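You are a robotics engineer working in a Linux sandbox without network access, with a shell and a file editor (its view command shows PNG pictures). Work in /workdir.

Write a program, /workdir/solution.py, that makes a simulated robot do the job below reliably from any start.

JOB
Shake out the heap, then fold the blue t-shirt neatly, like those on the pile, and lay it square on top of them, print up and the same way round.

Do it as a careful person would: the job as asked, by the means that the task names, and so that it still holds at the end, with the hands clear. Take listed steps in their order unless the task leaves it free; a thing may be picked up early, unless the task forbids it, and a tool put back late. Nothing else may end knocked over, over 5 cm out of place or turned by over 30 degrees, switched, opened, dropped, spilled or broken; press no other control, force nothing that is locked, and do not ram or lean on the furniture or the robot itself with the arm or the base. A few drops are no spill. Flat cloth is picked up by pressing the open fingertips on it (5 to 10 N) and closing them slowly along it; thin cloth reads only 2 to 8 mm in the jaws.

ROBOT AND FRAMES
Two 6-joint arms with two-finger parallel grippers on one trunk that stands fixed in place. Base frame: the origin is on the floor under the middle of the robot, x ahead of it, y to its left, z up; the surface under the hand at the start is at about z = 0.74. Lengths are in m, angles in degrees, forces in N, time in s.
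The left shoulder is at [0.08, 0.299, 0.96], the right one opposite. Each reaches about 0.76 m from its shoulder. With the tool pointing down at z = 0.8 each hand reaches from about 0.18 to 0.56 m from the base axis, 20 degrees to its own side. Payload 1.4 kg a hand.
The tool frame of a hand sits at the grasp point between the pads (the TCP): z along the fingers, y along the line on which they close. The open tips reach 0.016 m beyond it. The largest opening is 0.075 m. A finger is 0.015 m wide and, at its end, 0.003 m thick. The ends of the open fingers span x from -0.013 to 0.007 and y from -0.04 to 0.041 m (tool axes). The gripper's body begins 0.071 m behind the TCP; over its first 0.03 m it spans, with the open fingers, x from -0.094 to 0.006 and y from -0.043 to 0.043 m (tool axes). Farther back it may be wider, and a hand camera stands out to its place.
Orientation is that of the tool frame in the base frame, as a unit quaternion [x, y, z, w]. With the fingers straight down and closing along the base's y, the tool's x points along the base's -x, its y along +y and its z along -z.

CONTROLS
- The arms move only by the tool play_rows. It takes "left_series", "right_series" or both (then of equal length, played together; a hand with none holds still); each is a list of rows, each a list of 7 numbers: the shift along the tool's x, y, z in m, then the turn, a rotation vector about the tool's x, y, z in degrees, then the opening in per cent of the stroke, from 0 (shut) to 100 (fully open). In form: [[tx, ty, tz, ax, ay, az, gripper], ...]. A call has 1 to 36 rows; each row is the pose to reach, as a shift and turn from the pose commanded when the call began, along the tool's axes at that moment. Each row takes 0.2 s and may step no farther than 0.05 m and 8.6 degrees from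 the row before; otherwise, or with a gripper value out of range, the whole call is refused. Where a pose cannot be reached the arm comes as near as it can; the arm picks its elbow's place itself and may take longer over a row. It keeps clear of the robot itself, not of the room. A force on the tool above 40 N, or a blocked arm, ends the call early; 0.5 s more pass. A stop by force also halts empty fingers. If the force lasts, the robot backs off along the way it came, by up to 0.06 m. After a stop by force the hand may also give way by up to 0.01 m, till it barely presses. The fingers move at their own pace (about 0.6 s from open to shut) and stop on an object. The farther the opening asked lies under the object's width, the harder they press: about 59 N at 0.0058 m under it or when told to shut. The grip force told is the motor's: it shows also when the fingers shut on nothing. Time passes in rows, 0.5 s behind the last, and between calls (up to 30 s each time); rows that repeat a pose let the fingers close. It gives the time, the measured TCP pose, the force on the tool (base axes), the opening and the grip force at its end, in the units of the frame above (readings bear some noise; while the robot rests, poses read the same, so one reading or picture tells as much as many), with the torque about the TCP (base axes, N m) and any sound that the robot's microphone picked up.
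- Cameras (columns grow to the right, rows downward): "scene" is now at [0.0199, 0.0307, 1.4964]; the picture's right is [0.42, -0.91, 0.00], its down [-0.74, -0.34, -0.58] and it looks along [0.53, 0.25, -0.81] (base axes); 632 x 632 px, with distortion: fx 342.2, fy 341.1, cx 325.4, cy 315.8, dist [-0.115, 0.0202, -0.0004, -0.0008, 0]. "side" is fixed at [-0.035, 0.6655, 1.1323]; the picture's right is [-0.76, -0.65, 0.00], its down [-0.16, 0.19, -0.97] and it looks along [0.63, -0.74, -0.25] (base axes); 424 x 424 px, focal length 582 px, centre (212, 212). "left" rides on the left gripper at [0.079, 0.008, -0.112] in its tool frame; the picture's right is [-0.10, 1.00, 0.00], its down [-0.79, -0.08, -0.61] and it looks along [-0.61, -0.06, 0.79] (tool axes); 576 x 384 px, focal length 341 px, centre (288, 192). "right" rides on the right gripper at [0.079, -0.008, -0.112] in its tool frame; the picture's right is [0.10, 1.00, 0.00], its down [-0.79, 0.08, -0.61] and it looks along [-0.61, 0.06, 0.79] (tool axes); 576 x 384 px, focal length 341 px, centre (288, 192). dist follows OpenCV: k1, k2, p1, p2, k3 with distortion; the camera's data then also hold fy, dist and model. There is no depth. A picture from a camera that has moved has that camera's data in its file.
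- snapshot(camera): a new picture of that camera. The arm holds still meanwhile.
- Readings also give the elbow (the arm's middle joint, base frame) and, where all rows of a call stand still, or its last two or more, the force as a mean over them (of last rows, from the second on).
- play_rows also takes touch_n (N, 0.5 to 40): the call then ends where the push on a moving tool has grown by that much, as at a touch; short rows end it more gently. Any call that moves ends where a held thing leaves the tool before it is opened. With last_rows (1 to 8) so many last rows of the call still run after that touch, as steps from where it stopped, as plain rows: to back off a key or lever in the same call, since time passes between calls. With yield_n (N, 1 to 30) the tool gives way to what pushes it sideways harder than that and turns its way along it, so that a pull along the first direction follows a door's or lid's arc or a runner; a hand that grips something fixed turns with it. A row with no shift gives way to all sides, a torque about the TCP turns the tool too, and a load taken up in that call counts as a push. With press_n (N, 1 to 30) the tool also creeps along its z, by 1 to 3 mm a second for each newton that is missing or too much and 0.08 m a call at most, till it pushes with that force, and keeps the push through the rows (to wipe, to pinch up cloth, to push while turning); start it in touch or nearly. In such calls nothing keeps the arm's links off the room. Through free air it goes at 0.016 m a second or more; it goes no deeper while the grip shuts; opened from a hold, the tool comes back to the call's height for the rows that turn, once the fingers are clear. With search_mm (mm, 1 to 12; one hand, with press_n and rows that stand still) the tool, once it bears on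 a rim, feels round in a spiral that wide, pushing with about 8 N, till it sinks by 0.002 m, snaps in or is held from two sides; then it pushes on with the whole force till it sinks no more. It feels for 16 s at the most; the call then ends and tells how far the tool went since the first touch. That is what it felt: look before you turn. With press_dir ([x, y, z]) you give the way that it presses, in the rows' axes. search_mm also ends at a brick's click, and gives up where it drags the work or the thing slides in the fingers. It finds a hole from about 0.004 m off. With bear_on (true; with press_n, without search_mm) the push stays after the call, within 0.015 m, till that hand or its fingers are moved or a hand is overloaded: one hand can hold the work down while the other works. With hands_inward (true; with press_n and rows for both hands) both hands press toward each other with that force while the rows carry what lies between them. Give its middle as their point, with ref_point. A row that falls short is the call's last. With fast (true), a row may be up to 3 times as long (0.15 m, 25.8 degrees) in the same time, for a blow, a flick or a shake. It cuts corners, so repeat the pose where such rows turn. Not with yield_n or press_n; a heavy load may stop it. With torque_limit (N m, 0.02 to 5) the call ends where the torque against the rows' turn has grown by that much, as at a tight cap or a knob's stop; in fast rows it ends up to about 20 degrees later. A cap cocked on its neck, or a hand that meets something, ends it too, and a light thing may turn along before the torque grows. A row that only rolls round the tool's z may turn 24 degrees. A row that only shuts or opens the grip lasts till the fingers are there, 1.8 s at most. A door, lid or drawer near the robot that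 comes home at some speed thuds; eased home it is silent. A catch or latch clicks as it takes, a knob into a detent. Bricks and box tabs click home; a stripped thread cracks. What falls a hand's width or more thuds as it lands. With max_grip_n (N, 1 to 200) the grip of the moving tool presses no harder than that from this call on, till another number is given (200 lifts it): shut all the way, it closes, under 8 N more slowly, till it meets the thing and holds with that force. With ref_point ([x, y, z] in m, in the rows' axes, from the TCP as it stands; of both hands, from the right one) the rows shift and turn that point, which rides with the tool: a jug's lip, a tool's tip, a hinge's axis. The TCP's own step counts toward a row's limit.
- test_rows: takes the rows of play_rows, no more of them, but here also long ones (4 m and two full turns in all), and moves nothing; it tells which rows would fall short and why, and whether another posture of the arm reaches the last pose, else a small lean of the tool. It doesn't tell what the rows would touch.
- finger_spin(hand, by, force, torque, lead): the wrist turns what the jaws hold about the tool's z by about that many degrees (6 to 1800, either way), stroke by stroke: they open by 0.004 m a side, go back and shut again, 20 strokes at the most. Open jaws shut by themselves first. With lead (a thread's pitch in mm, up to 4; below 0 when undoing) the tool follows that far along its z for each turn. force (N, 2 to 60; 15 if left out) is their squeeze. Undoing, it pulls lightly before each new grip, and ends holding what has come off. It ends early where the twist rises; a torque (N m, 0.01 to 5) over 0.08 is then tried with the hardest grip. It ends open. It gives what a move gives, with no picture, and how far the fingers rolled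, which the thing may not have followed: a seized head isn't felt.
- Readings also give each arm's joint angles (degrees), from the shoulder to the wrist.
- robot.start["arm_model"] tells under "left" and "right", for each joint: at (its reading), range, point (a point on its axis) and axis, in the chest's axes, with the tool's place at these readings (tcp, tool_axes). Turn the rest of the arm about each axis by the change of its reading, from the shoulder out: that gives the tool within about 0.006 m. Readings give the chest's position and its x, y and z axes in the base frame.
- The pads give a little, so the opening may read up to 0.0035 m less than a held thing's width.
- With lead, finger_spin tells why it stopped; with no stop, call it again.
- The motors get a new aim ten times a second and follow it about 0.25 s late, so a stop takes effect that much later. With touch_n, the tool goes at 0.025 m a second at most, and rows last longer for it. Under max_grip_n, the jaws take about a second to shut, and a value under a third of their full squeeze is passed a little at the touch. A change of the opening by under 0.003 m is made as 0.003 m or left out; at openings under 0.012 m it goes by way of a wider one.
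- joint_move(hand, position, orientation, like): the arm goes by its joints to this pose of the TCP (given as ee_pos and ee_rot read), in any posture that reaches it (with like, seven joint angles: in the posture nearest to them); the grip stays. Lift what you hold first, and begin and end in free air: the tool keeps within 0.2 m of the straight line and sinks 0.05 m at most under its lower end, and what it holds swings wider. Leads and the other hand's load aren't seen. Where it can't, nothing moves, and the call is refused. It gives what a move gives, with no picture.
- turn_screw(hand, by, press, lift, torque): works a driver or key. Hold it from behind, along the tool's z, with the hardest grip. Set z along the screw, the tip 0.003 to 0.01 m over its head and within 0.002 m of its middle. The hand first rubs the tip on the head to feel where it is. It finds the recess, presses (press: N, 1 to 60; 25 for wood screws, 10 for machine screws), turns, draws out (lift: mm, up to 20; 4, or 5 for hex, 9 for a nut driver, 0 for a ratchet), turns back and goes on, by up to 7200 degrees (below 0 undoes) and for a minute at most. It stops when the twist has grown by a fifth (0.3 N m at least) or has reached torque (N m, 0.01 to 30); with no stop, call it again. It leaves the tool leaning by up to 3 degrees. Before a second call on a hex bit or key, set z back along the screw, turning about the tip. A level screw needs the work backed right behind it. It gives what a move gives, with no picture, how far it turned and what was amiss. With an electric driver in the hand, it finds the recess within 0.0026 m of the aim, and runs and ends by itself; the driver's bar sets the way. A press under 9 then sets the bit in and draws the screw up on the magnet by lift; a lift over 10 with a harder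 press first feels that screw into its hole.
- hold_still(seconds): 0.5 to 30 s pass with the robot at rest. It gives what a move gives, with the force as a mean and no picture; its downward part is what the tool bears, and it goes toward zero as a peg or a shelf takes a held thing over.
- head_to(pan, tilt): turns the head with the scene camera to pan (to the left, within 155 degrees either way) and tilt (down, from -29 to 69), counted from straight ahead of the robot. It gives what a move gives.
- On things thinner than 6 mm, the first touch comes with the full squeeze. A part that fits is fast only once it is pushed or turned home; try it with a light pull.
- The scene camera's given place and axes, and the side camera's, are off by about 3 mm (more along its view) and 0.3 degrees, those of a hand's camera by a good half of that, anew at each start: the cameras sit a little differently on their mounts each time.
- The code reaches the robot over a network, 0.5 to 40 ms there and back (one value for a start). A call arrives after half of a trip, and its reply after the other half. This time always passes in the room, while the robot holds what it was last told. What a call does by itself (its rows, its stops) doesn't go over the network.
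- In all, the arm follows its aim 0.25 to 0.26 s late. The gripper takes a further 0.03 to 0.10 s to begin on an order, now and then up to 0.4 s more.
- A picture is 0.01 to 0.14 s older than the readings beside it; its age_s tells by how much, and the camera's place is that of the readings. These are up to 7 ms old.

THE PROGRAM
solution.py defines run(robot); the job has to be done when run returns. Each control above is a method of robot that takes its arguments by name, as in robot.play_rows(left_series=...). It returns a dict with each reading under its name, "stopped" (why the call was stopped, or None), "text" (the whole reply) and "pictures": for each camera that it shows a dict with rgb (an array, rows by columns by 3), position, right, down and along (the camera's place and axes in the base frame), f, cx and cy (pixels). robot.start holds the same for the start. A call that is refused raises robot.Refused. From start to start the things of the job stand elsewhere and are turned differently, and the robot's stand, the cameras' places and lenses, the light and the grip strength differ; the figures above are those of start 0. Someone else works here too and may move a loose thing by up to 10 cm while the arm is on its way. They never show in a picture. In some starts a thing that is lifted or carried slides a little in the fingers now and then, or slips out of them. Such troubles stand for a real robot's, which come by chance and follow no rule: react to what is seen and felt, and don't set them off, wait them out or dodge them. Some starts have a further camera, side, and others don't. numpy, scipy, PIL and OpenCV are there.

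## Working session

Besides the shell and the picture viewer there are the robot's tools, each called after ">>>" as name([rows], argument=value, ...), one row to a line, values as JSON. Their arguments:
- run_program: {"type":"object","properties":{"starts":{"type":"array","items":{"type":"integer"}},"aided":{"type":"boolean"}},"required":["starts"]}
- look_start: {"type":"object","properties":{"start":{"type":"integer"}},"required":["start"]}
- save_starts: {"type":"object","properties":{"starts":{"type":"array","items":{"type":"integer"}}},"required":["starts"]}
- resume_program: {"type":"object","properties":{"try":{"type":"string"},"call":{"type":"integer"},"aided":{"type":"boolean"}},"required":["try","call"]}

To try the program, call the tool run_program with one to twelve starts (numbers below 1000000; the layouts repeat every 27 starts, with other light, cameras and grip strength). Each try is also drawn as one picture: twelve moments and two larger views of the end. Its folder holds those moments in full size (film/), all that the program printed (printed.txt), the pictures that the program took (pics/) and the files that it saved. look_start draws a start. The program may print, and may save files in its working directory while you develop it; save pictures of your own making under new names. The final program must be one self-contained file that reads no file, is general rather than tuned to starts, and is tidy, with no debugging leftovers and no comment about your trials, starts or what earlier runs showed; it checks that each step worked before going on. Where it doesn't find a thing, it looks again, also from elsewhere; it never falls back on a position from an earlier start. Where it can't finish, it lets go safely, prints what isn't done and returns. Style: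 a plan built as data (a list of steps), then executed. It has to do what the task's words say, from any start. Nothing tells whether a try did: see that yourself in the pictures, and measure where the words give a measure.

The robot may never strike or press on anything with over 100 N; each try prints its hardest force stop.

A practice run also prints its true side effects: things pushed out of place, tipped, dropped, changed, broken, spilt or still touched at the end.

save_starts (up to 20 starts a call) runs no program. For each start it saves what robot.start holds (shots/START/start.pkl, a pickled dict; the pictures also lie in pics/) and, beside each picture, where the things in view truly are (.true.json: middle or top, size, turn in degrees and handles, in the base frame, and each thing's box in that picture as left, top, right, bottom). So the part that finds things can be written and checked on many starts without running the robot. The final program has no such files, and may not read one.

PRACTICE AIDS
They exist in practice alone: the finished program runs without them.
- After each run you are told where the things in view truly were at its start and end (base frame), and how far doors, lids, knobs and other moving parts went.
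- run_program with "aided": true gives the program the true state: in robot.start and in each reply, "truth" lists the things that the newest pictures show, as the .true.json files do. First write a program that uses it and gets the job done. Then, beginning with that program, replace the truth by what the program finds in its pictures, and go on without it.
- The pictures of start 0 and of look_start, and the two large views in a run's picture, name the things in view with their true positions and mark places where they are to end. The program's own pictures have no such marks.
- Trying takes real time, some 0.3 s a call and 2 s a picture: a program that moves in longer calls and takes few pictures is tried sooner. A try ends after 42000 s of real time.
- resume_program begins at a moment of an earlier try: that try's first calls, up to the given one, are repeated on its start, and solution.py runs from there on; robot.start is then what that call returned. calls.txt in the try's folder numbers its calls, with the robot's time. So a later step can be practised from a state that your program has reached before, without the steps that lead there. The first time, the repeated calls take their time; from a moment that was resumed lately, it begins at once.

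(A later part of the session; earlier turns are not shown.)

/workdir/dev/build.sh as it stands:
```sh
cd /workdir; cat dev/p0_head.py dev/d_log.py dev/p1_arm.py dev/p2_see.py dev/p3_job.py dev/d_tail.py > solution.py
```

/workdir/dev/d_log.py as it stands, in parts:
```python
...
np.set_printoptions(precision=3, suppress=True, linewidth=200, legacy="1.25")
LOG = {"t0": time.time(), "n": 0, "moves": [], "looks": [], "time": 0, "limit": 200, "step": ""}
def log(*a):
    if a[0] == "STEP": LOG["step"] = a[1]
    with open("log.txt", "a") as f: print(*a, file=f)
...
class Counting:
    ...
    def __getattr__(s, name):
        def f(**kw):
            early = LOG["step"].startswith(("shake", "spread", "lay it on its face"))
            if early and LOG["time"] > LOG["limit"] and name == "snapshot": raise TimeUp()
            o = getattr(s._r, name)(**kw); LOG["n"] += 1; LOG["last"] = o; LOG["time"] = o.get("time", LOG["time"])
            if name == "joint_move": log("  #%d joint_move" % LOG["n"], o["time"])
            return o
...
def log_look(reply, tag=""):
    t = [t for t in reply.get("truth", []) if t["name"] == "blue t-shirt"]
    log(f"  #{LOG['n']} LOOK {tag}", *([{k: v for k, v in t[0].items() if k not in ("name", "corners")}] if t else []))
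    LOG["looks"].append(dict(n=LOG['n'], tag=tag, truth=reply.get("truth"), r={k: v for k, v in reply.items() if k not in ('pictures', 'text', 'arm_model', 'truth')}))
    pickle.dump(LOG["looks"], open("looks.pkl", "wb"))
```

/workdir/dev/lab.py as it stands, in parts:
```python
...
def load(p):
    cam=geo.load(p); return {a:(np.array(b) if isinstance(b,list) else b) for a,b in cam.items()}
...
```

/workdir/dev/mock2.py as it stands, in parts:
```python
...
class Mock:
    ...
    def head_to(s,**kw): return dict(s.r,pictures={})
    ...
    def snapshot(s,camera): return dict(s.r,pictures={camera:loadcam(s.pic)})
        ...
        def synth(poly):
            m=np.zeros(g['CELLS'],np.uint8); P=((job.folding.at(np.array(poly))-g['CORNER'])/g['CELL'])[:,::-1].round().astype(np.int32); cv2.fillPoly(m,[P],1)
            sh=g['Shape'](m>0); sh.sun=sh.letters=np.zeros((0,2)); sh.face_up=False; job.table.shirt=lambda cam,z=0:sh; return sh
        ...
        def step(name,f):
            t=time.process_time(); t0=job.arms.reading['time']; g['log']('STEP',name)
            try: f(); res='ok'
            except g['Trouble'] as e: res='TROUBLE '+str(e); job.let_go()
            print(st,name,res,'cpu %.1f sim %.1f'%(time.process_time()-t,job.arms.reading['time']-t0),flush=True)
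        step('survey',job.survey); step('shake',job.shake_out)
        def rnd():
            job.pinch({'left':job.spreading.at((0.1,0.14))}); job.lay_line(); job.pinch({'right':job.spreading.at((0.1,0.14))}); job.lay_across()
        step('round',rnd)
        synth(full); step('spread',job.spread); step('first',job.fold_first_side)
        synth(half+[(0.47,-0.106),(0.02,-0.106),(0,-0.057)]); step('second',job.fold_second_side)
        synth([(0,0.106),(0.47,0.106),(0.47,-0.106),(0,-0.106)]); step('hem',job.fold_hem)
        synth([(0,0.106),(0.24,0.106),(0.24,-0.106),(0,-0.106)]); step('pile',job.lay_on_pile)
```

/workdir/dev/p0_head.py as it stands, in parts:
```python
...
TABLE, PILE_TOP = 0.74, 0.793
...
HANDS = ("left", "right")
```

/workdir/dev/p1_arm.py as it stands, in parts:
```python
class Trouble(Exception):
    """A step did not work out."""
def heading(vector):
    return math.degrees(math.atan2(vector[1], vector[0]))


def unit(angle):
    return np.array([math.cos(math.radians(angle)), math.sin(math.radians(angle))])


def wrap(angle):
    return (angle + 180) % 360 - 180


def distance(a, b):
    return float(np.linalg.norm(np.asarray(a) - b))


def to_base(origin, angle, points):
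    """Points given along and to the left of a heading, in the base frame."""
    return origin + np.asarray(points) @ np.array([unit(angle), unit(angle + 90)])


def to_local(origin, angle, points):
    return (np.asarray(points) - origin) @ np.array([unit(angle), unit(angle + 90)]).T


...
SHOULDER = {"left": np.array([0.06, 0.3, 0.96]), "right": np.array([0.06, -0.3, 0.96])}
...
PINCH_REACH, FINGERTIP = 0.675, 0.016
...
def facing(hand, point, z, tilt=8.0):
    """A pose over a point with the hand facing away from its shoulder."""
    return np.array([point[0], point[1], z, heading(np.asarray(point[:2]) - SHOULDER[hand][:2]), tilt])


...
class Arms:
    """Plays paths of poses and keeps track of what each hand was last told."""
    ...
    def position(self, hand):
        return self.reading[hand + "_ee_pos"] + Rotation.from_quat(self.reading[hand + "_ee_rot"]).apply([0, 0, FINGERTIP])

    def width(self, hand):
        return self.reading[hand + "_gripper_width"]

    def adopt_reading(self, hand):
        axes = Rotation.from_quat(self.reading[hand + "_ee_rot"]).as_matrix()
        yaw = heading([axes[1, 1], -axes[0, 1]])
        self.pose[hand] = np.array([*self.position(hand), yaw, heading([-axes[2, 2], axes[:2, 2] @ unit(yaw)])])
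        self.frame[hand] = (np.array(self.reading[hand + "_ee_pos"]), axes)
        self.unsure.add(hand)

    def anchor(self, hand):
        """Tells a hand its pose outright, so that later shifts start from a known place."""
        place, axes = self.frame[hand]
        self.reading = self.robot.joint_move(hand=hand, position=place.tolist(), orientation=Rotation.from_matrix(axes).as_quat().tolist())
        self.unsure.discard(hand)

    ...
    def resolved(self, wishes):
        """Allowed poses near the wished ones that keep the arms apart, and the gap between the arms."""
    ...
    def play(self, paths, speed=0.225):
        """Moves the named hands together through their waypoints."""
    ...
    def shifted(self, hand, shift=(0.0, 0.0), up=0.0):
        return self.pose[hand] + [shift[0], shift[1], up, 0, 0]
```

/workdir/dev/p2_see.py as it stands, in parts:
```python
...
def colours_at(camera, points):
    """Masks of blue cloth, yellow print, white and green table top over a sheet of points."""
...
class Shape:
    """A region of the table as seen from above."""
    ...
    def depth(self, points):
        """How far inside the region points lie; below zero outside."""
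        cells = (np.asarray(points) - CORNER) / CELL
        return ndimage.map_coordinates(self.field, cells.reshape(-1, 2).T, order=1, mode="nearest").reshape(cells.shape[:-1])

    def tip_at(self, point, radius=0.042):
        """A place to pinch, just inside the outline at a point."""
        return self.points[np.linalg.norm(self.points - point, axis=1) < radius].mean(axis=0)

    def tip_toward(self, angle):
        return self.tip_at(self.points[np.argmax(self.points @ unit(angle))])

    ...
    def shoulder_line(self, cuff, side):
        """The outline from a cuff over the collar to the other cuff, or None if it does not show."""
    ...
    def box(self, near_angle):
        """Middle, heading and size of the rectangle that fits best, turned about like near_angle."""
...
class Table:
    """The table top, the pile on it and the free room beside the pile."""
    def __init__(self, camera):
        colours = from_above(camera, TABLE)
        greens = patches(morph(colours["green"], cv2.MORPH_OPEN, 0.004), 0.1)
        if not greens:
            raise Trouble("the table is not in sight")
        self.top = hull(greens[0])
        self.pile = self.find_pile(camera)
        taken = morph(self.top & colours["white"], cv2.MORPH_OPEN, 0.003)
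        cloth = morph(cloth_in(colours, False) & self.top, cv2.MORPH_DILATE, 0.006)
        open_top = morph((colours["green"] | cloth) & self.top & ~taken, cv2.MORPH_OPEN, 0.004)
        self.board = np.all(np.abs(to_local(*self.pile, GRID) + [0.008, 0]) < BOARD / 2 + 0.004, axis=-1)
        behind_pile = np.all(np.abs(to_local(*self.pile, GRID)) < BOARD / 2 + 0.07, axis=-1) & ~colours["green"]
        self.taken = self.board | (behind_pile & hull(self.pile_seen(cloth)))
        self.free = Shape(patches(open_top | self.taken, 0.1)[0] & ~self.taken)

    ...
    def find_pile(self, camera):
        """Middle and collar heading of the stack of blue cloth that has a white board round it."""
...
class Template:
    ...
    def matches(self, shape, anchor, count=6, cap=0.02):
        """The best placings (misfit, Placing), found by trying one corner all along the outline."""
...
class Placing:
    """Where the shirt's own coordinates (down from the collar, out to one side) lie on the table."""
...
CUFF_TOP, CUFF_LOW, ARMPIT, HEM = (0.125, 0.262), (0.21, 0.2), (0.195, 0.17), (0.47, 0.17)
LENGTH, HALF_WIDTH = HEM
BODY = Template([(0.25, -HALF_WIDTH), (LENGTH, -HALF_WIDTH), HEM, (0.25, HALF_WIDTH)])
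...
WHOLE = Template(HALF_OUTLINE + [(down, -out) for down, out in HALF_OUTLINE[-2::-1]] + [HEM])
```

```bash
cd /workdir; cat > dev/p3_job.py <<'EOF'


# ---------------------------------------------------------------- the job

PARK = {"left": np.array([0.17, 0.55, 0.965, 60, 5]), "right": np.array([0.17, -0.55, 0.965, -60, 5])}
HALF_FOLDED, INSET = 0.106, 0.02
TUNE = {"shoulder": 0.1725, "open": 50}


def roomiest(table, side, angles, on_table, in_reach):
    """The placing that best keeps some points on the free table top and others within a hand's reach."""
    x, y, angle = (a.ravel() for a in np.meshgrid(np.arange(0.22, 0.6, 0.008), np.arange(-0.24, 0.56, 0.008), angles))
    cos, sin = np.cos(np.radians(angle)), np.sin(np.radians(angle))

    def placed(point):
        return np.stack([x + point[0] * cos - side * point[1] * sin, y + point[0] * sin + side * point[1] * cos], axis=-1)

    margins = [table.free.depth(placed(point)) for point in on_table]
    for hand, point, reach in in_reach:
        margins += [reach - np.linalg.norm(placed(point) - SHOULDER[hand][:2], axis=1), placed(point)[:, 0] - 0.24]
    best = int(np.argmin(np.exp(-np.array(margins).clip(-0.3) / 0.012).sum(axis=0)))
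    log("  station", x[best], y[best], angle[best], np.array(margins)[:, best])  # DEV
    return Placing((x[best], y[best]), angle[best], side)


class Job:
    def __init__(self, robot):
        self.robot, self.arms = robot, Arms(robot)
        self.table = self.spreading = self.folding = self.shirt = self.shoulders = self.placing = None
        self.let_go_at = []

    # ------------------------------------------------------------ looking

    def picture(self, tag=""):
        reply = self.robot.snapshot(camera="scene")
        log_look(reply, tag)  # DEV
        return reply["pictures"]["scene"]

    def park(self):
        arms = self.arms
        hands = [hand for hand in HANDS if distance(arms.pose[hand][:3], PARK[hand][:3]) > 0.02]
        if hands:
            arms.play({hand: [(arms.shifted(hand, up=max(0, 0.88 - arms.pose[hand][2])), None), (PARK[hand], 50)]
                       for hand in hands}, speed=0.55)
        for hand in sorted(arms.unsure):
            arms.anchor(hand)

    def survey(self):
        """Finds table and pile, and chooses where to spread the shirt and where to fold it."""
        self.park()
        for pan, tilt in ((3, 55), (-15, 52), (15, 50), (0, 45)):
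            self.robot.head_to(pan=pan, tilt=tilt)
            try:
                return self.lay_out(Table(self.picture("survey")))
            except Trouble as trouble:
                missing = trouble
        raise missing

    def lay_out(self, table):
        self.table, self.arms.pile = table, table.pile
        self.spreading = roomiest(
            table, -1, np.arange(70, 135, 3.0),
            [(0, -0.02), (0.54, -0.02), (-0.02, 0.2), (0.57, 0.2), (0.06, 0.39), (0.47, 0.39), (0.6, 0.14)],
            [("right", (0, 0), PINCH_REACH), ("left", (0.54, 0), PINCH_REACH), ("left", (0.14, 0.33), PINCH_REACH),
             ("left", (0.42, 0.33), PINCH_REACH), ("right", (0.05, 0.16), PINCH_REACH), ("right", (0, 0.4), 0.78)])
        self.folding = roomiest(
            table, 1, np.arange(-110, -55, 2.0),
            [(0.04, -0.152), (0.14, -0.22), (LENGTH, -HALF_WIDTH), (LENGTH, 0), HEM, CUFF_TOP, CUFF_LOW],
            [("left", (0.14, 0.2), PINCH_REACH), ("right", (0.45, 0.15), PINCH_REACH), ("left", (0.45, 0.086), PINCH_REACH),
             ("right", (0.04, -0.12), 0.69), ("left", (0.44, 0.12), 0.73), ("right", (0.04, -0.086), 0.69)])
        log("  pile", table.pile)  # DEV

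    def clear_view(self, tag=""):
        """Takes the hands out of the way and looks for the shirt, and whether the pile is where it was."""
        self.park()
        camera = self.picture(tag)
        try:
            if distance(self.table.find_pile(camera)[0], self.table.pile[0]) > 0.015:
                self.lay_out(Table(camera))
        except Trouble:
            pass
        try:
            self.shirt = self.table.shirt(camera)
        except Trouble:
            self.survey()
            self.shirt = self.table.shirt(self.picture(tag))
        return self.shirt

    # ------------------------------------------------------------ holding cloth

    def grips(self, points):
        """Poses in which the hands can pinch at these points, or None."""
        wishes = {}
        for hand, point in points.items():
            away = point - SHOULDER[hand][:2]
            far = max(0.0, np.linalg.norm(away) - 0.42)
            wishes[hand] = facing(hand, point - (0.004 + 0.04 * far) * unit(heading(away)), TABLE - 0.012 - 0.06 * far)
        poses, gap = self.arms.resolved(wishes)
        log("  grips", points, poses, round(gap, 3))  # DEV
        in_reach = all(distance(poses[hand][:2], wishes[hand][:2]) < 0.02 for hand in poses)
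        return poses if in_reach and gap > 0.015 and min(map(self.table.top_depth, points.values())) > 0.012 else None

    def pinch(self, points):
        """Presses the open fingertips on the cloth and closes them along it; a hand that misses tries farther in."""
        def at(hand, z):
            return np.array([*poses[hand][:2], z, *poses[hand][3:]])

        arms, middle = self.arms, self.shirt.points.mean(axis=0)
        for attempt in range(3):
            poses = self.grips(points)
            if poses is None:
                raise Trouble("the cloth is out of reach")
            if attempt == 0:
                arms.play({hand: [(at(hand, 0.85), TUNE["open"])] for hand in poses}, speed=0.5)
            arms.play({hand: [(at(hand, z), TUNE["open"] + 20 * attempt) for z in (0.81, 0.77, 0.75, 0.737, poses[hand][2] - 0.005 * attempt)]
                       + [(None, None), (None, 0)] for hand in poses})
            points = {hand: point + 0.012 * unit(heading(middle - point)) for hand, point in points.items() if not arms.holds(hand)}
            if not points:
                return
            log("  MISS", list(points))  # DEV
        raise Trouble("the fingers catch no cloth")

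    def check_hold(self, hands):
        for hand in hands:
            if not self.arms.holds(hand):
                raise Trouble(f"the {hand} hand has lost the cloth")

    def release(self, hands, press=0.0):
        """Opens the fingers, smoothing the pinched cloth out if they press on it, and lifts them."""
        arms = self.arms
        self.let_go_at = [arms.position(hand)[:2] for hand in hands]
        arms.play({hand: [(arms.shifted(hand, up=-press), None), (None, 50), (arms.shifted(hand, up=0.02), None),
                          (arms.shifted(hand, up=0.06), None)] for hand in hands})

    def shake(self, hands):
        arms = self.arms
        arms.play({hand: [(arms.shifted(hand, up=-0.09), None), (arms.pose[hand], None)] * 2 + [(None, None)] for hand in hands}, speed=0.65)
        self.check_hold(hands)

    def carry(self, stages, speed):
        self.arms.play({hand: [(stage[hand], None) for stage in stages] for hand in stages[0]}, speed=speed)

    def lay_line(self, point):
        """Lifts the shirt by one point, shakes it and lays it down at full length, that point to the right."""
        def over(along, z, tilt):
            return {"left": facing("left", self.spreading.at((along, 0.14)), z, tilt)}

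        self.pinch({"left": point})
        self.carry([{"left": self.arms.shifted("left", up=0.14)}, over(0.46, 1.36, 80)], speed=0.5)
        self.shake(["left"])
        self.carry([over(0.58, 1.33, 80), over(0.01, 0.765, 10)], speed=0.33)
        self.release(["left"])

    def lay_across(self, ends):
        """Lifts the shirt by two ends, pulls it taut, shakes it and draws it over the table toward the robot."""
        def place(out=0.22, z=1.2, tilt=70):
            start = max(0.0, (0.5 - span) / 2)
            return {hand: facing(hand, self.spreading.at((along, out)), z, tilt) for hand, along in zip(HANDS, (start + span, start))}

        arms = self.arms
        self.pinch(ends)
        span = min(0.5, distance(*(arms.position(hand) for hand in HANDS)) - 0.01)
        self.carry([{hand: arms.shifted(hand, up=0.1) for hand in HANDS}, place()], speed=0.4)
        for _ in range(4):
            self.check_hold(HANDS)
            slack = self.slack()
            if slack < 0.002 or span >= 0.56:
                break
            span = min(0.56, span + float(np.clip(slack, 0.01, 0.12)))
            self.carry([place()], speed=0.225)
            if slack < 0.02:
                break
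        self.shake(HANDS)
        hang = TABLE + (0.35 if span > 0.45 else 0.43)
        self.carry([place(0.44, hang + 0.06, 80), place(0.43, hang - 0.02, 75), place(0.07, 0.8, 20), place(0.0, 0.752, 8)], speed=0.3)
        self.release(HANDS)

    def slack(self):
        """By how much the cloth between the raised hands is longer than their span, judged by its sag."""
        ends, drops = [self.arms.position(hand) for hand in HANDS], np.arange(-0.05, 0.25, 0.003)
        colours = colours_at(self.picture("held"), (np.mean(ends, axis=0) - drops[:, None] * [0, 0, 1])[None])
        sag = drops[np.argmax(colours["blue"][0] | colours["yellow"][0])]
        log("  span %.3f sag %.3f" % (distance(*ends), sag))  # DEV
        return math.hypot(distance(*ends), 2 * max(sag, 0)) - distance(*ends)

    def fold_over(self, points, crease, angle, layers):
        """Pinches points and carries them over a crease to their mirror places."""
        arms, paths = self.arms, {}
        self.pinch(points)
        for hand in points:
            along, out = to_local(crease, angle, arms.position(hand)[:2])
            paths[hand] = [(np.array([*to_base(crease, angle, (along, out * math.cos(turn))),
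                                      TABLE + layers + (0.7 * abs(out) + 0.01) * math.sin(turn), arms.pose[hand][3], 8]), None)
                           for turn in np.radians([20, 45, 70, 95, 120, 145, 165, 180])]
        arms.play(paths, speed=0.2)
        self.picture("fold held")  # DEV
        self.check_hold(points)
        self.release(list(points), press=0.008)

    # ------------------------------------------------------------ steps

    def shake_out(self):
        """Lifts the heap by its near edge, shakes it and lays it down in a line."""
        shirt = self.clear_view("heap")
        self.lay_line(shirt.tip_toward(heading(SHOULDER["left"][:2] / 2 - shirt.points.mean(axis=0))))

    def spread(self):
        """Lays the shirt out by one end after another till it lies face up with both shoulders in reach."""
        for _ in range(ROUNDS):
            shirt = self.clear_view("laid")
            self.shoulders = next(filter(self.grips, self.shoulder_grips(shirt)), None)
            if self.shoulders:
                return
            first = next((point for point in self.first_grips(shirt) if self.grips({"left": point})), None)
            self.lay_line(shirt.tip_at(shirt.points.mean(axis=0), 0.2) if first is None else first)
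            shirt = self.clear_view("line")
            ends = {hand: shirt.tip_toward(self.spreading.angle + turn) for hand, turn in zip(HANDS, (0, 180))}
            if distance(*ends.values()) > 0.36:
                self.lay_across(ends)
        raise Trouble("the shirt does not open")

    def shoulder_grips(self, shirt):
        """Points on the two shoulders by which the shirt will hang with its print toward the robot."""
        for cuff, side in shirt.sleeves(self.let_go_at):
            line = shirt.shoulder_line(cuff, side)
            if line is not None:
                line = line if (side < 0) == shirt.face_up else line[::-1]
                points = {hand: shirt.tip_at(half[np.argmax(np.linalg.norm(half - half[0], axis=1) > TUNE["shoulder"])])
                          for hand, half in zip(HANDS, (line, line[::-1]))}
                if abs(wrap(heading(points["left"] - points["right"]) - 70)) < 100:
                    yield points

    def first_grips(self, shirt):
        """Where to take the shirt next: best by the sleeve that belongs in the right hand."""
        sleeves, wanted = shirt.sleeves(self.let_go_at), 1 if shirt.face_up else -1
        log("  sleeves", [(shirt.outline[k], side) for k, side in sleeves], "face up", shirt.face_up, "area %.3f" % shirt.area)  # DEV
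        if len(self.let_go_at) != 1:
            for cuff, side in sleeves:
                line = shirt.shoulder_line(cuff, side)
                if line is not None:
                    yield shirt.tip_at(line[0 if side == wanted else -1])
            misfit, placing = BODY.matches(shirt, 2)[0]
            if misfit < 0.005:
                yield shirt.tip_near(to_base(placing.origin, placing.angle, (0.1, 0.33 * wanted)))
            yield from (shirt.tip_at(shirt.outline[cuff]) for cuff, side in sleeves)
            yield shirt.tip_toward(self.spreading.angle - 90)
        yield from (shirt.tip_toward(self.spreading.angle + turn) for turn in (0, -90, 180, 90))

    def lay_face_down(self):
        """Lifts the shirt by its shoulders, shakes it and draws it flat over the folding place."""
        def place(down, z, tilt):
            return {hand: facing(hand, self.folding.at((down, side * span / 2)), z, tilt) for hand, side in zip(HANDS, (1, -1))}

        arms = self.arms
        self.pinch(self.shoulders)
        span = distance(*(arms.position(hand) for hand in HANDS))
        self.carry([{hand: arms.shifted(hand, up=0.12) for hand in HANDS}, place(0.33, 1.28, 70)], speed=0.4)
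        self.shake(HANDS)
        self.picture("by shoulders")  # DEV
        if "side" in self.robot.start["pictures"]: log_look(self.robot.snapshot(camera="side"), "by shoulders")  # DEV
        self.carry([place(0.47, 1.22, 75), place(0.45, 1.16, 70), place(0.1, 0.805, 20), place(0.03, 0.752, 8)], speed=0.3)
        self.check_hold(HANDS)
        self.release(HANDS)
        shirt = self.clear_view("flat")
        misfit, placing = WHOLE.matches(shirt, 0, cap=0.015)[0]
        log("  flat misfit %.4f body %.4f area %.3f" % (misfit, BODY.matches(shirt, 2)[0][0], shirt.area), placing.origin, placing.angle, shirt.face_up)  # DEV
        if shirt.face_up or misfit > 0.009 or abs(wrap(placing.angle - self.folding.angle)) > 25:
            raise Trouble("the shirt does not lie flat on its face")
        self.placing = Placing(placing.origin, placing.angle, 1)

    def fold_side(self, side, crease, angle):
        shirt = self.shirt
        points = shirt.points[(shirt.field[shirt.mask] > 0.017) & (self.table.top_depth(shirt.points) > 0.022)]
        down, out = (self.placing.own(points) * [1, side]).T
        near_enough = np.linalg.norm(points - SHOULDER["left"][:2], axis=1) < PINCH_REACH - 0.02
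        self.fold_over({"left": points[np.argmax(out - 3 * np.maximum(abs(down - 0.14) - 0.03, 0) + near_enough)],
                        "right": points[np.argmax(out + down)]}, crease, angle, 0.008)

    def fold_near_side(self):
        """Folds the near side and its sleeve onto the back."""
        self.fold_side(-1, self.placing.at((0, -HALF_FOLDED)), self.placing.angle)

    def fold_far_side(self):
        """Folds the far side in, so that a strip as wide as the pile is left."""
        own = self.placing.own(self.clear_view("one side").outline)
        near = own[(own[:, 1] < 0) & (own[:, 0] > 0.08) & (own[:, 0] < LENGTH - 0.06)]
        slope, offset = np.polyfit(*near.T, 1)
        log("  near edge at collar %.3f hem %.3f" % (offset, offset + slope * LENGTH))  # DEV
        self.fold_side(1, self.placing.at((0, offset + 2 * HALF_FOLDED)), self.placing.angle + math.degrees(slope))

    def fold_hem(self):
        """Folds the hem up to the shoulders."""
        middle, angle, size = self.clear_view("strip").box(self.placing.angle)
        log("  strip", middle, angle, size)  # DEV
        self.fold_over({hand: to_base(middle, angle, (size[0] / 2 - INSET, side * (size[1] / 2 - INSET))) for hand, side in zip(HANDS, (1, -1))},
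                       middle + 0.008 * unit(angle), angle + 90, 0.014)

    def lay_on_pile(self):
        """Lifts the folded shirt by its fold, turns its face up and draws it onto the pile."""
        arms = self.arms
        middle, angle, size = self.clear_view("packet").box(self.placing.angle)
        log("  packet", middle, angle, size)  # DEV
        pile, collar = self.table.pile
        half = size[1] / 2 - INSET
        fold, end = to_base(middle, angle, (size[0] / 2 - INSET, 0)), to_base(pile, collar, (INSET - size[0] / 2, 0))
        turn = wrap(collar - angle)

        def pair(centre, towards):
            return {hand: to_base(centre, towards, (0, side * half)) for hand, side in zip(HANDS, (1, -1))}

        def stage(centre, share, z, tilt):
            return {hand: facing(hand, point, z, tilt) for hand, point in pair(centre, angle + share * turn).items()}

        self.pinch(pair(fold, angle))
        lifted, beyond = fold - 0.1 * unit(angle), end + (size[0] - 0.01) * unit(collar)
        high = PILE_TOP + size[0] + 0.025
        stages = [stage(lifted, 0, high, 20)]
        stages += [stage(lifted + share * (beyond - lifted), share, high, 20 + 50 * share) for share in np.linspace(0.2, 1, 5)]
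        self.carry(stages, speed=0.225)
        self.check_hold(HANDS)
        self.picture("hanging")  # DEV
        if "side" in self.robot.start["pictures"]: log_look(self.robot.snapshot(camera="side"), "hanging")  # DEV
        self.carry([stage(beyond, 1, high - 0.045, 70), stage(end + 0.04 * unit(collar), 1, PILE_TOP + 0.045, 20),
                    stage(end, 1, PILE_TOP + 0.014, 8)], speed=0.15)
        self.picture("placed held")  # DEV
        self.release(HANDS, press=0.008)
        self.park()
        self.picture("final")  # DEV
        if "side" in self.robot.start["pictures"]: log_look(self.robot.snapshot(camera="side"), "final")  # DEV

    def let_go(self):
        """Lowers whatever is held onto the table, opens the hands and takes them clear."""
        arms = self.arms
        for _ in range(4):
            try:
                empty = [hand for hand in HANDS if arms.opening[hand] < 10 and not arms.holds(hand)]
                if empty:
                    arms.play({hand: [(None, 50)] for hand in empty})
                holding = [hand for hand in HANDS if arms.holds(hand)]
                if self.spreading and any(arms.pose[hand][2] > 0.82 for hand in holding):
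                    self.carry([{hand: facing(hand, self.spreading.at((0.4 if hand == "left" else 0.12, 0.1)), 0.78) for hand in holding}], speed=0.3)
                if holding:
                    self.release(holding)
                self.let_go_at = []
                return self.park()
            except (Trouble, self.robot.Refused):
                continue


# Each step: what it does, how, and which step to go back to if it fails.
PLAN = [
    ("find the table and the pile", Job.survey, 0),
    ("shake out the heap", Job.shake_out, 1),
    ("spread the shirt", Job.spread, 2),
    ("lay it on its face", Job.lay_face_down, 2),
    ("fold the near side in", Job.fold_near_side, 2),
    ("fold the far side in", Job.fold_far_side, 2),
    ("fold the hem up", Job.fold_hem, 2),
    ("lay it on the pile", Job.lay_on_pile, 2),
]
ROUNDS, SETBACKS = 8, 6


def run(robot):
    robot = Counting(robot)  # DEV
    job, step, setbacks = Job(robot), 0, 0
    variant = int(robot.start["pictures"]["scene"]["f"] * 10)  # DEV
    TUNE.update(shoulder=[0.15, 0.1725, 0.195][variant % 3], open=[50, 35][variant % 2]); log("TUNE", TUNE)  # DEV
    while step < len(PLAN):
        name, action, back_to = PLAN[step]
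        log("STEP", name, "t", job.arms.reading["time"])  # DEV
        try:
            action(job)
            step += 1
        except (Trouble, robot.Refused) as trouble:
            log("TROUBLE", trouble)  # DEV
            job.let_go()
            setbacks += 1
            if setbacks > SETBACKS or step > 3:
                print(f"Not done: {name} ({trouble}).")
                return
            step = back_to
EOF
python3 - <<'EOF'
def edit(p,pairs):
    s=open(p).read()
    for a,b in pairs:
        assert a in s,a
        s=s.replace(a,b)
    open(p,'w').write(s)
edit('/workdir/dev/p1_arm.py',[('''    def adopt_reading(''','''    def holds(self, hand):
        return self.opening[hand] < 10 and self.width(hand) > 0.0007

    def adopt_reading(''')])
edit('/workdir/dev/p2_see.py',[('''    def tip_toward(''','''    def tip_near(self, point):
        return self.tip_at(self.outline[np.argmin(np.linalg.norm(self.outline - point, axis=1))])

    def tip_toward('''),('''        self.pile = self.find_pile(camera)
''','''        self.top_depth = Shape(self.top).depth
        self.pile = self.find_pile(camera)
''')])
edit('/workdir/dev/d_log.py',[('("shake", "spread", "lay it on its face")','("shake", "spread")'),('"limit": 200','"limit": 175')])
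s=open('/workdir/dev/mock2.py').read()
s=s[:s.index("        def rnd():")]+'''        def rnd():
            job.lay_line(job.spreading.at((0.42,0.33))); job.park(); job.lay_across({'left':job.spreading.at((0.5,0.14)),'right':job.spreading.at((0.03,0.14))})
        step('round',rnd)
        job.shoulders={'left':job.spreading.at((0.25,0.3)),'right':job.spreading.at((0.07,0.16))}
        synth(full); step('face down',job.lay_face_down); print(list(job.shoulder_grips(job.shirt)),list(job.first_grips(job.shirt))[:1]); step('near',job.fold_near_side)
        synth(half+[(0.47,-0.106),(0.02,-0.106),(0,-0.057)]); step('far',job.fold_far_side)
        synth([(0,0.106),(0.47,0.106),(0.47,-0.106),(0,-0.106)]); step('hem',job.fold_hem)
        synth([(0,0.106),(0.24,0.106),(0.24,-0.106),(0,-0.106)]); step('pile',job.lay_on_pile)
'''
s=s.replace("print(st,name,res,'cpu %.1f sim %.1f'%(time.process_time()-t,job.arms.reading['time']-t0),flush=True)","print(st,name,res,'%.0f'%(job.arms.reading['time']-t0),end=' | ',flush=True)")
open('/workdir/dev/mock2.py','w').write(s)
EOF
sh dev/build.sh; python3 dev/mock2.py 0 12; grep -E "station|gap=0.0[0-2]" tmp/mock/log.txt | cut -c1-200 | awk 'NR<5 || NR>18'
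```

```text
2 survey ok 2 | 2 shake ok 12 | 2 round ok 27 | 2 face down ok 15 | [{'left': array([0.571, 0.273]), 'right': array([0.348, 0.283])}, {'left': array([0.571, 0.273]), 'right': array([0.346, 0.282])}] [array([0.219, 0.2  ])]
2 near ok 9 | 2 far ok 11 | 2 hem ok 12 | 2 pile ok 20 | 3 survey ok 2 | 3 shake ok 12 | 3 round ok 27 | 3 face down ok 15 | [{'left': array([0.582, 0.31 ]), 'right': array([0.36 , 0.294])}, {'left': array([0.582, 0.31 ]), 'right': array([0.364, 0.296])}] [array([0.24, 0.2 ])]
3 near ok 8 | 3 far ok 11 | 3 hem ok 12 | 3 pile ok 19 | 5 survey ok 2 | 5 shake ok 12 | 5 round ok 27 | 5 face down ok 15 | [{'left': array([0.546, 0.334]), 'right': array([0.323, 0.303])}, {'left': array([0.546, 0.334]), 'right': array([0.325, 0.303])}] [array([0.211, 0.2  ])]
5 near ok 9 | 5 far ok 11 | 5 hem ok 13 | 5 pile ok 19 | 6 survey ok 2 | 6 shake ok 12 | 6 round ok 27 | 6 face down ok 15 | [{'left': array([0.571, 0.273]), 'right': array([0.348, 0.283])}, {'left': array([0.571, 0.273]), 'right': array([0.346, 0.282])}] [array([0.219, 0.2  ])]
6 near ok 9 | 6 far ok 11 | 6 hem ok 12 | 6 pile ok 20 | 11 survey ok 2 | 11 shake ok 12 | 11 round ok 27 | 11 face down ok 15 | [{'left': array([0.546, 0.326]), 'right': array([0.323, 0.295])}, {'left': array([0.546, 0.326]), 'right': array([0.325, 0.295])}] [array([0.211, 0.192])]
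11 near ok 9 | 11 far ok 11 | 11 hem ok 12 | 11 pile ok 19 | 16 survey ok 2 | 16 shake ok 12 | 16 round ok 27 | 16 face down ok 15 | [{'left': array([0.57 , 0.334]), 'right': array([0.347, 0.303])}, {'left': array([0.57 , 0.334]), 'right': array([0.349, 0.303])}] [array([0.235, 0.2  ])]
16 near ok 8 | 16 far ok 11 | 16 hem ok 12 | 16 pile ok 19 | 18 survey ok 2 | 18 shake ok 12 | 18 round ok 27 | 18 face down ok 15 | [{'left': array([0.54 , 0.339]), 'right': array([0.318, 0.299])}, {'left': array([0.54 , 0.339]), 'right': array([0.319, 0.3  ])}] [array([0.208, 0.193])]
18 near ok 9 | 18 far ok 11 | 18 hem ok 13 | 18 pile ok 19 | 13 survey ok 2 | 13 shake ok 12 | 13 round ok 28 | 13 face down ok 15 | [{'left': array([0.483, 0.407]), 'right': array([0.272, 0.329])}, {'left': array([0.483, 0.407]), 'right': array([0.274, 0.331])}] [array([0.184, 0.205])]
13 near ok 9 | 13 far ok 11 | 13 hem ok 13 | 13 pile ok 20 | 15 survey ok 2 | 15 shake ok 12 | 15 round ok 28 | 15 face down ok 15 | [{'left': array([0.475, 0.415]), 'right': array([0.264, 0.337])}, {'left': array([0.475, 0.415]), 'right': array([0.266, 0.339])}] [array([0.176, 0.213])]
15 near ok 9 | 15 far ok 11 | 15 hem ok 12 | 15 pile ok 20 | 23 survey ok 2 | 23 shake ok 12 | 23 round ok 28 | 23 face down ok 15 | [{'left': array([0.467, 0.423]), 'right': array([0.256, 0.345])}, {'left': array([0.467, 0.423]), 'right': array([0.258, 0.347])}] [array([0.168, 0.221])]
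23 near ok 9 | 23 far ok 11 | 23 hem ok 12 | 23 pile ok 20 | 25 survey ok 2 | 25 shake ok 12 | 25 round ok 29 | 25 face down ok 15 | [{'left': array([0.467, 0.423]), 'right': array([0.256, 0.345])}, {'left': array([0.467, 0.423]), 'right': array([0.258, 0.347])}] [array([0.168, 0.221])]
25 near ok 9 | 25 far ok 11 | 25 hem ok 12 | 25 pile ok 20 | 8 survey ok 2 | 8 shake ok 12 | 8 round ok 28 | 8 face down ok 15 | [{'left': array([0.475, 0.415]), 'right': array([0.264, 0.337])}, {'left': array([0.475, 0.415]), 'right': array([0.266, 0.339])}] [array([0.176, 0.213])]
8 near ok 9 | 8 far ok 11 | 8 hem ok 12 | 8 pile ok 20 |   station 0.30000000000000004 -0.07199999999999984 88.0 [0.075 0.092 0.104 0.098 0.115 0.097 0.062 0.344 0.06  0.367 0.079 0.051 0.395 0.089 0.404 0.19  0.222 0.105 0.46 ]
  station 0.4600000000000002 0.3200000000000005 -92.0 [0.1   0.03  0.052 0.037 0.096 0.086 0.15  0.067 0.415 0.116 0.354 0.036 0.29  0.043 0.099 0.071 0.325 0.028 0.133]
  station 0.32400000000000007 -0.07199999999999984 91.0 [0.047 0.041 0.044 0.078 0.141 0.143 0.051 0.326 0.084 0.37  0.075 0.042 0.412 0.086 0.407 0.167 0.243 0.076 0.484]
  station 0.4680000000000002 0.3440000000000005 -86.0 [0.064 0.003 0.037 0.013 0.063 0.111 0.167 0.052 0.437 0.051 0.409 0.016 0.345 0.027 0.111 0.051 0.378 0.009 0.145]
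  station 0.3480000000000001 -0.039999999999999813 100.0 [-0.007  0.049  0.021  0.094  0.014 -0.005  0.092  0.287  0.108  0.402  0.014  0.069  0.409  0.119  0.36   0.123  0.257  0.023  0.502]
  station 0.3480000000000001 0.4240000000000006 -70.0 [ 0.032  0.003 -0.014  0.049  0.006  0.07   0.161  0.148  0.344 -0.006  0.403  0.087  0.343  0.018  0.009  0.125  0.371 -0.003  0.041]
  station 0.3560000000000001 -0.039999999999999813 100.0 [-0.     0.06   0.055  0.092  0.033 -0.004  0.104  0.281  0.116  0.396  0.022  0.061  0.417  0.112  0.368  0.117  0.265  0.015  0.51 ]
  station 0.3480000000000001 0.4240000000000006 -70.0 [ 0.036  0.006 -0.014  0.097  0.007  0.077  0.169  0.148  0.344 -0.006  0.403  0.087  0.343  0.018  0.009  0.125  0.371 -0.003  0.041]
  station 0.3480000000000001 -0.039999999999999813 100.0 [-0.004  0.05   0.043  0.095  0.037 -0.004  0.093  0.287  0.108  0.402  0.014  0.069  0.409  0.119  0.36   0.123  0.257  0.023  0.502]
  station 0.3560000000000001 0.4160000000000006 -70.0 [ 0.042  0.012 -0.012  0.06   0.018  0.071  0.162  0.141  0.352 -0.009  0.411  0.076  0.351  0.023  0.017  0.115  0.379  0.002  0.049]
```

```bash
cd /workdir; python3 -c "
import pickle
for s in range(27):
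    v=int(pickle.load(open(f'shots/{s}/start.pkl','rb'))['pictures']['scene']['f']*10); print(s,(v%3,v%2),end='; ')"; ls runs | tail -1
```

```text
0 (2, 0); 1 (2, 1); 2 (0, 0); 3 (1, 1); 4 (1, 1); 5 (0, 0); 6 (1, 1); 7 (1, 0); 8 (0, 1); 9 (0, 1); 10 (0, 1); 11 (2, 1); 12 (0, 0); 13 (0, 1); 14 (0, 1); 15 (0, 1); 16 (0, 1); 17 (1, 1); 18 (1, 0); 19 (1, 0); 20 (2, 0); 21 (2, 0); 22 (0, 0); 23 (0, 0); 24 (0, 1); 25 (0, 0); 26 (1, 0); 010_start9
```

>>> run_program(starts=[0,1,3,4,5,6,7,8,9,10,11,15], aided=true)

```text
start 0: the program ran to its end; ended at 178 s after 100 calls; force stops 0; side effects: none; picture: runs/011_start0/film.png
truly, at the start (base frame, m): blue t-shirt middle [0.52, 0.261, 0.775], its own corners (two of the hem, then the upper outer ends) [[0.525, 0.341, 0.742], [0.543, 0.266, 0.741], [0.422, 0.244, 0.741], [0.593, 0.322, 0.743]], the middle of its top edge [0.467, 0.17, 0.741], 17% lying open; folded blue t-shirt middle [0.491, -0.302, 0.783], turned -86.0 degrees; folded blue t-shirt middle [0.485, -0.297, 0.762], turned -89.0 degrees
truly, at the end (base frame, m): blue t-shirt middle [0.496, 0.093, 0.754], its own corners (two of the hem, then the upper outer ends) [[0.612, -0.083, 0.748], [0.473, -0.032, 0.742], [0.366, 0.078, 0.741], [0.573, 0.178, 0.741]], the middle of its top edge [0.488, 0.278, 0.762], 45% lying open; folded blue t-shirt middle [0.491, -0.302, 0.783], turned -86.0 degrees; folded blue t-shirt middle [0.485, -0.297, 0.762], turned -89.0 degrees; shirt board middle [0.481, -0.301, 0.746], turned -87.0 degrees

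start 1: the program ran to its end; ended at 181 s after 84 calls; force stops 0; side effects: none; picture: runs/011_start1/film.png
truly, at the start (base frame, m): blue t-shirt middle [0.448, 0.26, 0.777], its own corners (two of the hem, then the upper outer ends) [[0.38, 0.248, 0.742], [0.425, 0.277, 0.742], [0.559, 0.27, 0.741], [0.434, 0.197, 0.745]], the middle of its top edge [0.482, 0.253, 0.797], 16% lying open; folded blue t-shirt middle [0.435, -0.306, 0.783], turned -104.0 degrees; folded blue t-shirt middle [0.431, -0.3, 0.762], turned -107.0 degrees; shirt board middle [0.426, -0.303, 0.746], turned -105.0 degrees
truly, at the end (base frame, m): blue t-shirt middle [0.412, 0.133, 0.757], its own corners (two of the hem, then the upper outer ends) [[0.43, 0.286, 0.746], [0.417, 0.32, 0.768], [0.425, 0.105, 0.745], [0.444, 0.067, 0.789]], the middle of its top edge [0.453, 0.009, 0.761], 35% lying open; folded blue t-shirt middle [0.435, -0.306, 0.783], turned -104.0 degrees; folded blue t-shirt middle [0.431, -0.3, 0.762], turned -107.0 degrees; shirt board middle [0.426, -0.303, 0.746], turned -105.0 degrees

start 3: the program ran to its end; ended at 182 s after 98 calls; force stops 0; side effects: none; picture: runs/011_start3/film.png
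truly, at the start (base frame, m): blue t-shirt middle [0.498, 0.26, 0.777], its own corners (two of the hem, then the upper outer ends) [[0.43, 0.248, 0.742], [0.475, 0.278, 0.742], [0.609, 0.27, 0.741], [0.484, 0.197, 0.745]], the middle of its top edge [0.532, 0.253, 0.797], 16% lying open; folded blue t-shirt middle [0.489, -0.269, 0.783], turned -79.0 degrees; folded blue t-shirt middle [0.482, -0.264, 0.762], turned -81.0 degrees; shirt board middle [0.478, -0.269, 0.746], turned -80.0 degrees
truly, at the end (base frame, m): blue t-shirt middle [0.513, 0.136, 0.75], its own corners (two of the hem, then the upper outer ends) [[0.623, -0.051, 0.742], [0.463, -0.029, 0.741], [0.409, 0.115, 0.758], [0.645, 0.202, 0.752]], the middle of its top edge [0.474, 0.323, 0.742], 60% lying open

start 4: the program ran to its end; ended at 180 s after 96 calls; force stops 0; side effects: none; picture: runs/011_start4/film.png
truly, at the start (base frame, m): blue t-shirt middle [0.47, 0.261, 0.775], its own corners (two of the hem, then the upper outer ends) [[0.475, 0.341, 0.742], [0.493, 0.266, 0.741], [0.372, 0.244, 0.741], [0.543, 0.322, 0.743]], the middle of its top edge [0.417, 0.17, 0.741], 17% lying open; folded blue t-shirt middle [0.392, -0.326, 0.783], turned -91.0 degrees; folded blue t-shirt middle [0.386, -0.32, 0.762], turned -93.0 degrees; shirt board middle [0.381, -0.324, 0.746], turned -92.0 degrees
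truly, at the end (base frame, m): blue t-shirt middle [0.422, 0.156, 0.748], its own corners (two of the hem, then the upper outer ends) [[0.63, 0.311, 0.742], [0.639, -0.016, 0.748], [0.307, -0.06, 0.766], [0.316, 0.396, 0.75]], the middle of its top edge [0.421, 0.15, 0.746], 70% lying open; folded blue t-shirt middle [0.392, -0.326, 0.783], turned -91.0 degrees; folded blue t-shirt middle [0.386, -0.32, 0.762], turned -93.0 degrees; shirt board middle [0.381, -0.324, 0.746], turned -92.0 degrees

start 5: the program ran to its end; ended at 184 s after 88 calls; force stops 0; side effects: open day tee is still touched; picture: runs/011_start5/film.png
truly, at the start (base frame, m): blue t-shirt middle [0.47, 0.261, 0.775], its own corners (two of the hem, then the upper outer ends) [[0.475, 0.342, 0.742], [0.493, 0.266, 0.741], [0.372, 0.244, 0.741], [0.543, 0.322, 0.743]], the middle of its top edge [0.417, 0.17, 0.741], 17% lying open; folded blue t-shirt middle [0.4, -0.28, 0.783], turned -92.0 degrees; folded blue t-shirt middle [0.394, -0.275, 0.762], turned -94.0 degrees; shirt board middle [0.389, -0.279, 0.746], turned -93.0 degrees
truly, at the end (base frame, m): blue t-shirt middle [0.533, 0.194, 1.088], its own corners (two of the hem, then the upper outer ends) [[0.574, 0.01, 1.103], [0.557, 0.011, 1.039], [0.578, 0.383, 1.157], [0.495, 0.209, 0.888]], the middle of its top edge [0.531, 0.359, 1.11], 18% lying open

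start 6: the program ran to its end; ended at 184 s after 85 calls; force stops 0; side effects: none; picture: runs/011_start6/film.png
truly, at the start (base frame, m): blue t-shirt middle [0.47, 0.261, 0.775], its own corners (two of the hem, then the upper outer ends) [[0.475, 0.341, 0.742], [0.493, 0.266, 0.741], [0.372, 0.244, 0.741], [0.543, 0.322, 0.743]], the middle of its top edge [0.417, 0.17, 0.741], 17% lying open; folded blue t-shirt middle [0.441, -0.328, 0.783], turned -109.0 degrees
truly, at the end (base frame, m): blue t-shirt middle [0.439, 0.193, 0.746], its own corners (two of the hem, then the upper outer ends) [[0.628, 0.075, 0.742], [0.658, 0.385, 0.744], [0.344, 0.431, 0.754], [0.328, -0.064, 0.75]], the middle of its top edge [0.421, 0.187, 0.747], 73% lying open; folded blue t-shirt middle [0.441, -0.328, 0.783], turned -109.0 degrees; folded blue t-shirt middle [0.437, -0.321, 0.762], turned -111.0 degrees; shirt board middle [0.431, -0.323, 0.746], turned -110.0 degrees

start 7: the program ran to its end; ended at 187 s after 85 calls; force stops 0; side effects: none; picture: runs/011_start7/film.png
truly, at the start (base frame, m): blue t-shirt middle [0.52, 0.311, 0.775], its own corners (two of the hem, then the upper outer ends) [[0.525, 0.392, 0.742], [0.543, 0.316, 0.741], [0.422, 0.294, 0.741], [0.593, 0.372, 0.743]], the middle of its top edge [0.467, 0.22, 0.741], 17% lying open; folded blue t-shirt middle [0.476, -0.274, 0.783], turned -79.0 degrees; folded blue t-shirt middle [0.469, -0.27, 0.762], turned -82.0 degrees; shirt board middle [0.465, -0.275, 0.746], turned -80.0 degrees
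truly, at the end (base frame, m): blue t-shirt middle [0.441, 0.251, 0.756], its own corners (two of the hem, then the upper outer ends) [[0.336, 0.426, 0.742], [0.497, 0.348, 0.775], [0.476, -0.049, 0.751], [0.459, 0.464, 0.752]], the middle of its top edge [0.51, 0.21, 0.742], 33% lying open; folded blue t-shirt middle [0.476, -0.274, 0.783], turned -79.0 degrees

start 8: the program ran to its end; ended at 189 s after 103 calls; force stops 0; side effects: none; picture: runs/011_start8/film.png
truly, at the start (base frame, m): blue t-shirt middle [0.383, 0.284, 0.777], its own corners (two of the hem, then the upper outer ends) [[0.423, 0.341, 0.742], [0.412, 0.288, 0.742], [0.312, 0.199, 0.741], [0.348, 0.339, 0.745]], the middle of its top edge [0.354, 0.265, 0.797], 17% lying open
truly, at the end (base frame, m): blue t-shirt middle [0.442, 0.235, 0.749], its own corners (two of the hem, then the upper outer ends) [[0.682, 0.111, 0.743], [0.409, -0.039, 0.75], [0.25, 0.187, 0.748], [0.554, 0.373, 0.741]], the middle of its top edge [0.377, 0.369, 0.762], 72% lying open

start 9: the program ran to its end; ended at 184 s after 96 calls; force stops 0; side effects: none; picture: runs/011_start9/film.png
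truly, at the start (base frame, m): blue t-shirt middle [0.472, 0.28, 0.777], its own corners (two of the hem, then the upper outer ends) [[0.54, 0.292, 0.742], [0.495, 0.262, 0.742], [0.361, 0.27, 0.741], [0.486, 0.343, 0.745]], the middle of its top edge [0.438, 0.287, 0.797], 17% lying open; folded blue t-shirt middle [0.409, -0.284, 0.783], turned -98.0 degrees; folded blue t-shirt middle [0.403, -0.278, 0.762], turned -101.0 degrees; shirt board middle [0.398, -0.282, 0.746], turned -100.0 degrees
truly, at the end (base frame, m): blue t-shirt middle [0.434, 0.199, 0.754], its own corners (two of the hem, then the upper outer ends) [[0.383, 0.452, 0.748], [0.468, 0.259, 0.745], [0.443, -0.098, 0.751], [0.485, 0.342, 0.748]], the middle of its top edge [0.517, 0.119, 0.742], 35% lying open; folded blue t-shirt middle [0.409, -0.284, 0.783], turned -98.0 degrees; folded blue t-shirt middle [0.403, -0.278, 0.762], turned -101.0 degrees; shirt board middle [0.398, -0.282, 0.746], turned -100.0 degrees

start 10: the program ran to its end; ended at 190 s after 94 calls; force stops 0; side effects: none; picture: runs/011_start10/film.png
truly, at the start (base frame, m): blue t-shirt middle [0.448, 0.31, 0.777], its own corners (two of the hem, then the upper outer ends) [[0.38, 0.298, 0.742], [0.425, 0.328, 0.742], [0.559, 0.32, 0.741], [0.434, 0.247, 0.745]], the middle of its top edge [0.482, 0.303, 0.797], 16% lying open; folded blue t-shirt middle [0.401, -0.295, 0.783], turned -94.0 degrees; folded blue t-shirt middle [0.395, -0.288, 0.762], turned -97.0 degrees; shirt board middle [0.39, -0.292, 0.746], turned -95.0 degrees
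truly, at the end (base frame, m): blue t-shirt middle [0.426, 0.228, 0.758], its own corners (two of the hem, then the upper outer ends) [[0.344, 0.316, 0.757], [0.487, 0.363, 0.751], [0.429, 0.448, 0.741], [0.445, -0.059, 0.741]], the middle of its top edge [0.517, 0.212, 0.742], 32% lying open; folded blue t-shirt middle [0.401, -0.295, 0.783], turned -94.0 degrees; folded blue t-shirt middle [0.395, -0.288, 0.762], turned -97.0 degrees; shirt board middle [0.39, -0.292, 0.746], turned -95.0 degrees

start 11: the program ran to its end; ended at 194 s after 100 calls; force stops 0; side effects: none; picture: runs/011_start11/film.png
truly, at the start (base frame, m): blue t-shirt middle [0.448, 0.31, 0.777], its own corners (two of the hem, then the upper outer ends) [[0.38, 0.298, 0.742], [0.425, 0.328, 0.742], [0.559, 0.32, 0.741], [0.434, 0.247, 0.745]], the middle of its top edge [0.482, 0.303, 0.797], 16% lying open; folded blue t-shirt middle [0.44, -0.289, 0.783], turned -81.0 degrees; folded blue t-shirt middle [0.433, -0.285, 0.762], turned -84.0 degrees; shirt board middle [0.429, -0.29, 0.746], turned -83.0 degrees
truly, at the end (base frame, m): blue t-shirt middle [0.467, 0.141, 0.754], its own corners (two of the hem, then the upper outer ends) [[0.554, 0.026, 0.742], [0.387, -0.066, 0.742], [0.348, 0.116, 0.741], [0.578, 0.187, 0.751]], the middle of its top edge [0.423, 0.321, 0.762], 50% lying open; folded blue t-shirt middle [0.44, -0.289, 0.783], turned -81.0 degrees; folded blue t-shirt middle [0.433, -0.285, 0.762], turned -84.0 degrees; shirt board middle [0.429, -0.29, 0.746], turned -83.0 degrees

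start 15: the program ran to its end; ended at 175 s after 87 calls; force stops 0; side effects: none; picture: runs/011_start15/film.png
truly, at the start (base frame, m): blue t-shirt middle [0.383, 0.284, 0.777], its own corners (two of the hem, then the upper outer ends) [[0.423, 0.341, 0.742], [0.412, 0.288, 0.742], [0.312, 0.199, 0.741], [0.348, 0.339, 0.745]], the middle of its top edge [0.355, 0.265, 0.797], 17% lying open; folded blue t-shirt middle [0.723, -0.145, 0.762], turned -34.0 degrees; shirt board middle [0.724, -0.151, 0.746], turned -33.0 degrees; folded blue t-shirt middle [0.73, -0.143, 0.783], turned -31.0 degrees
truly, at the end (base frame, m): blue t-shirt middle [0.459, 0.187, 0.747], its own corners (two of the hem, then the upper outer ends) [[0.363, 0.424, 0.742], [0.463, 0.282, 0.76], [0.357, -0.017, 0.753], [0.669, 0.324, 0.751]], the middle of its top edge [0.588, 0.054, 0.742], 70% lying open
```

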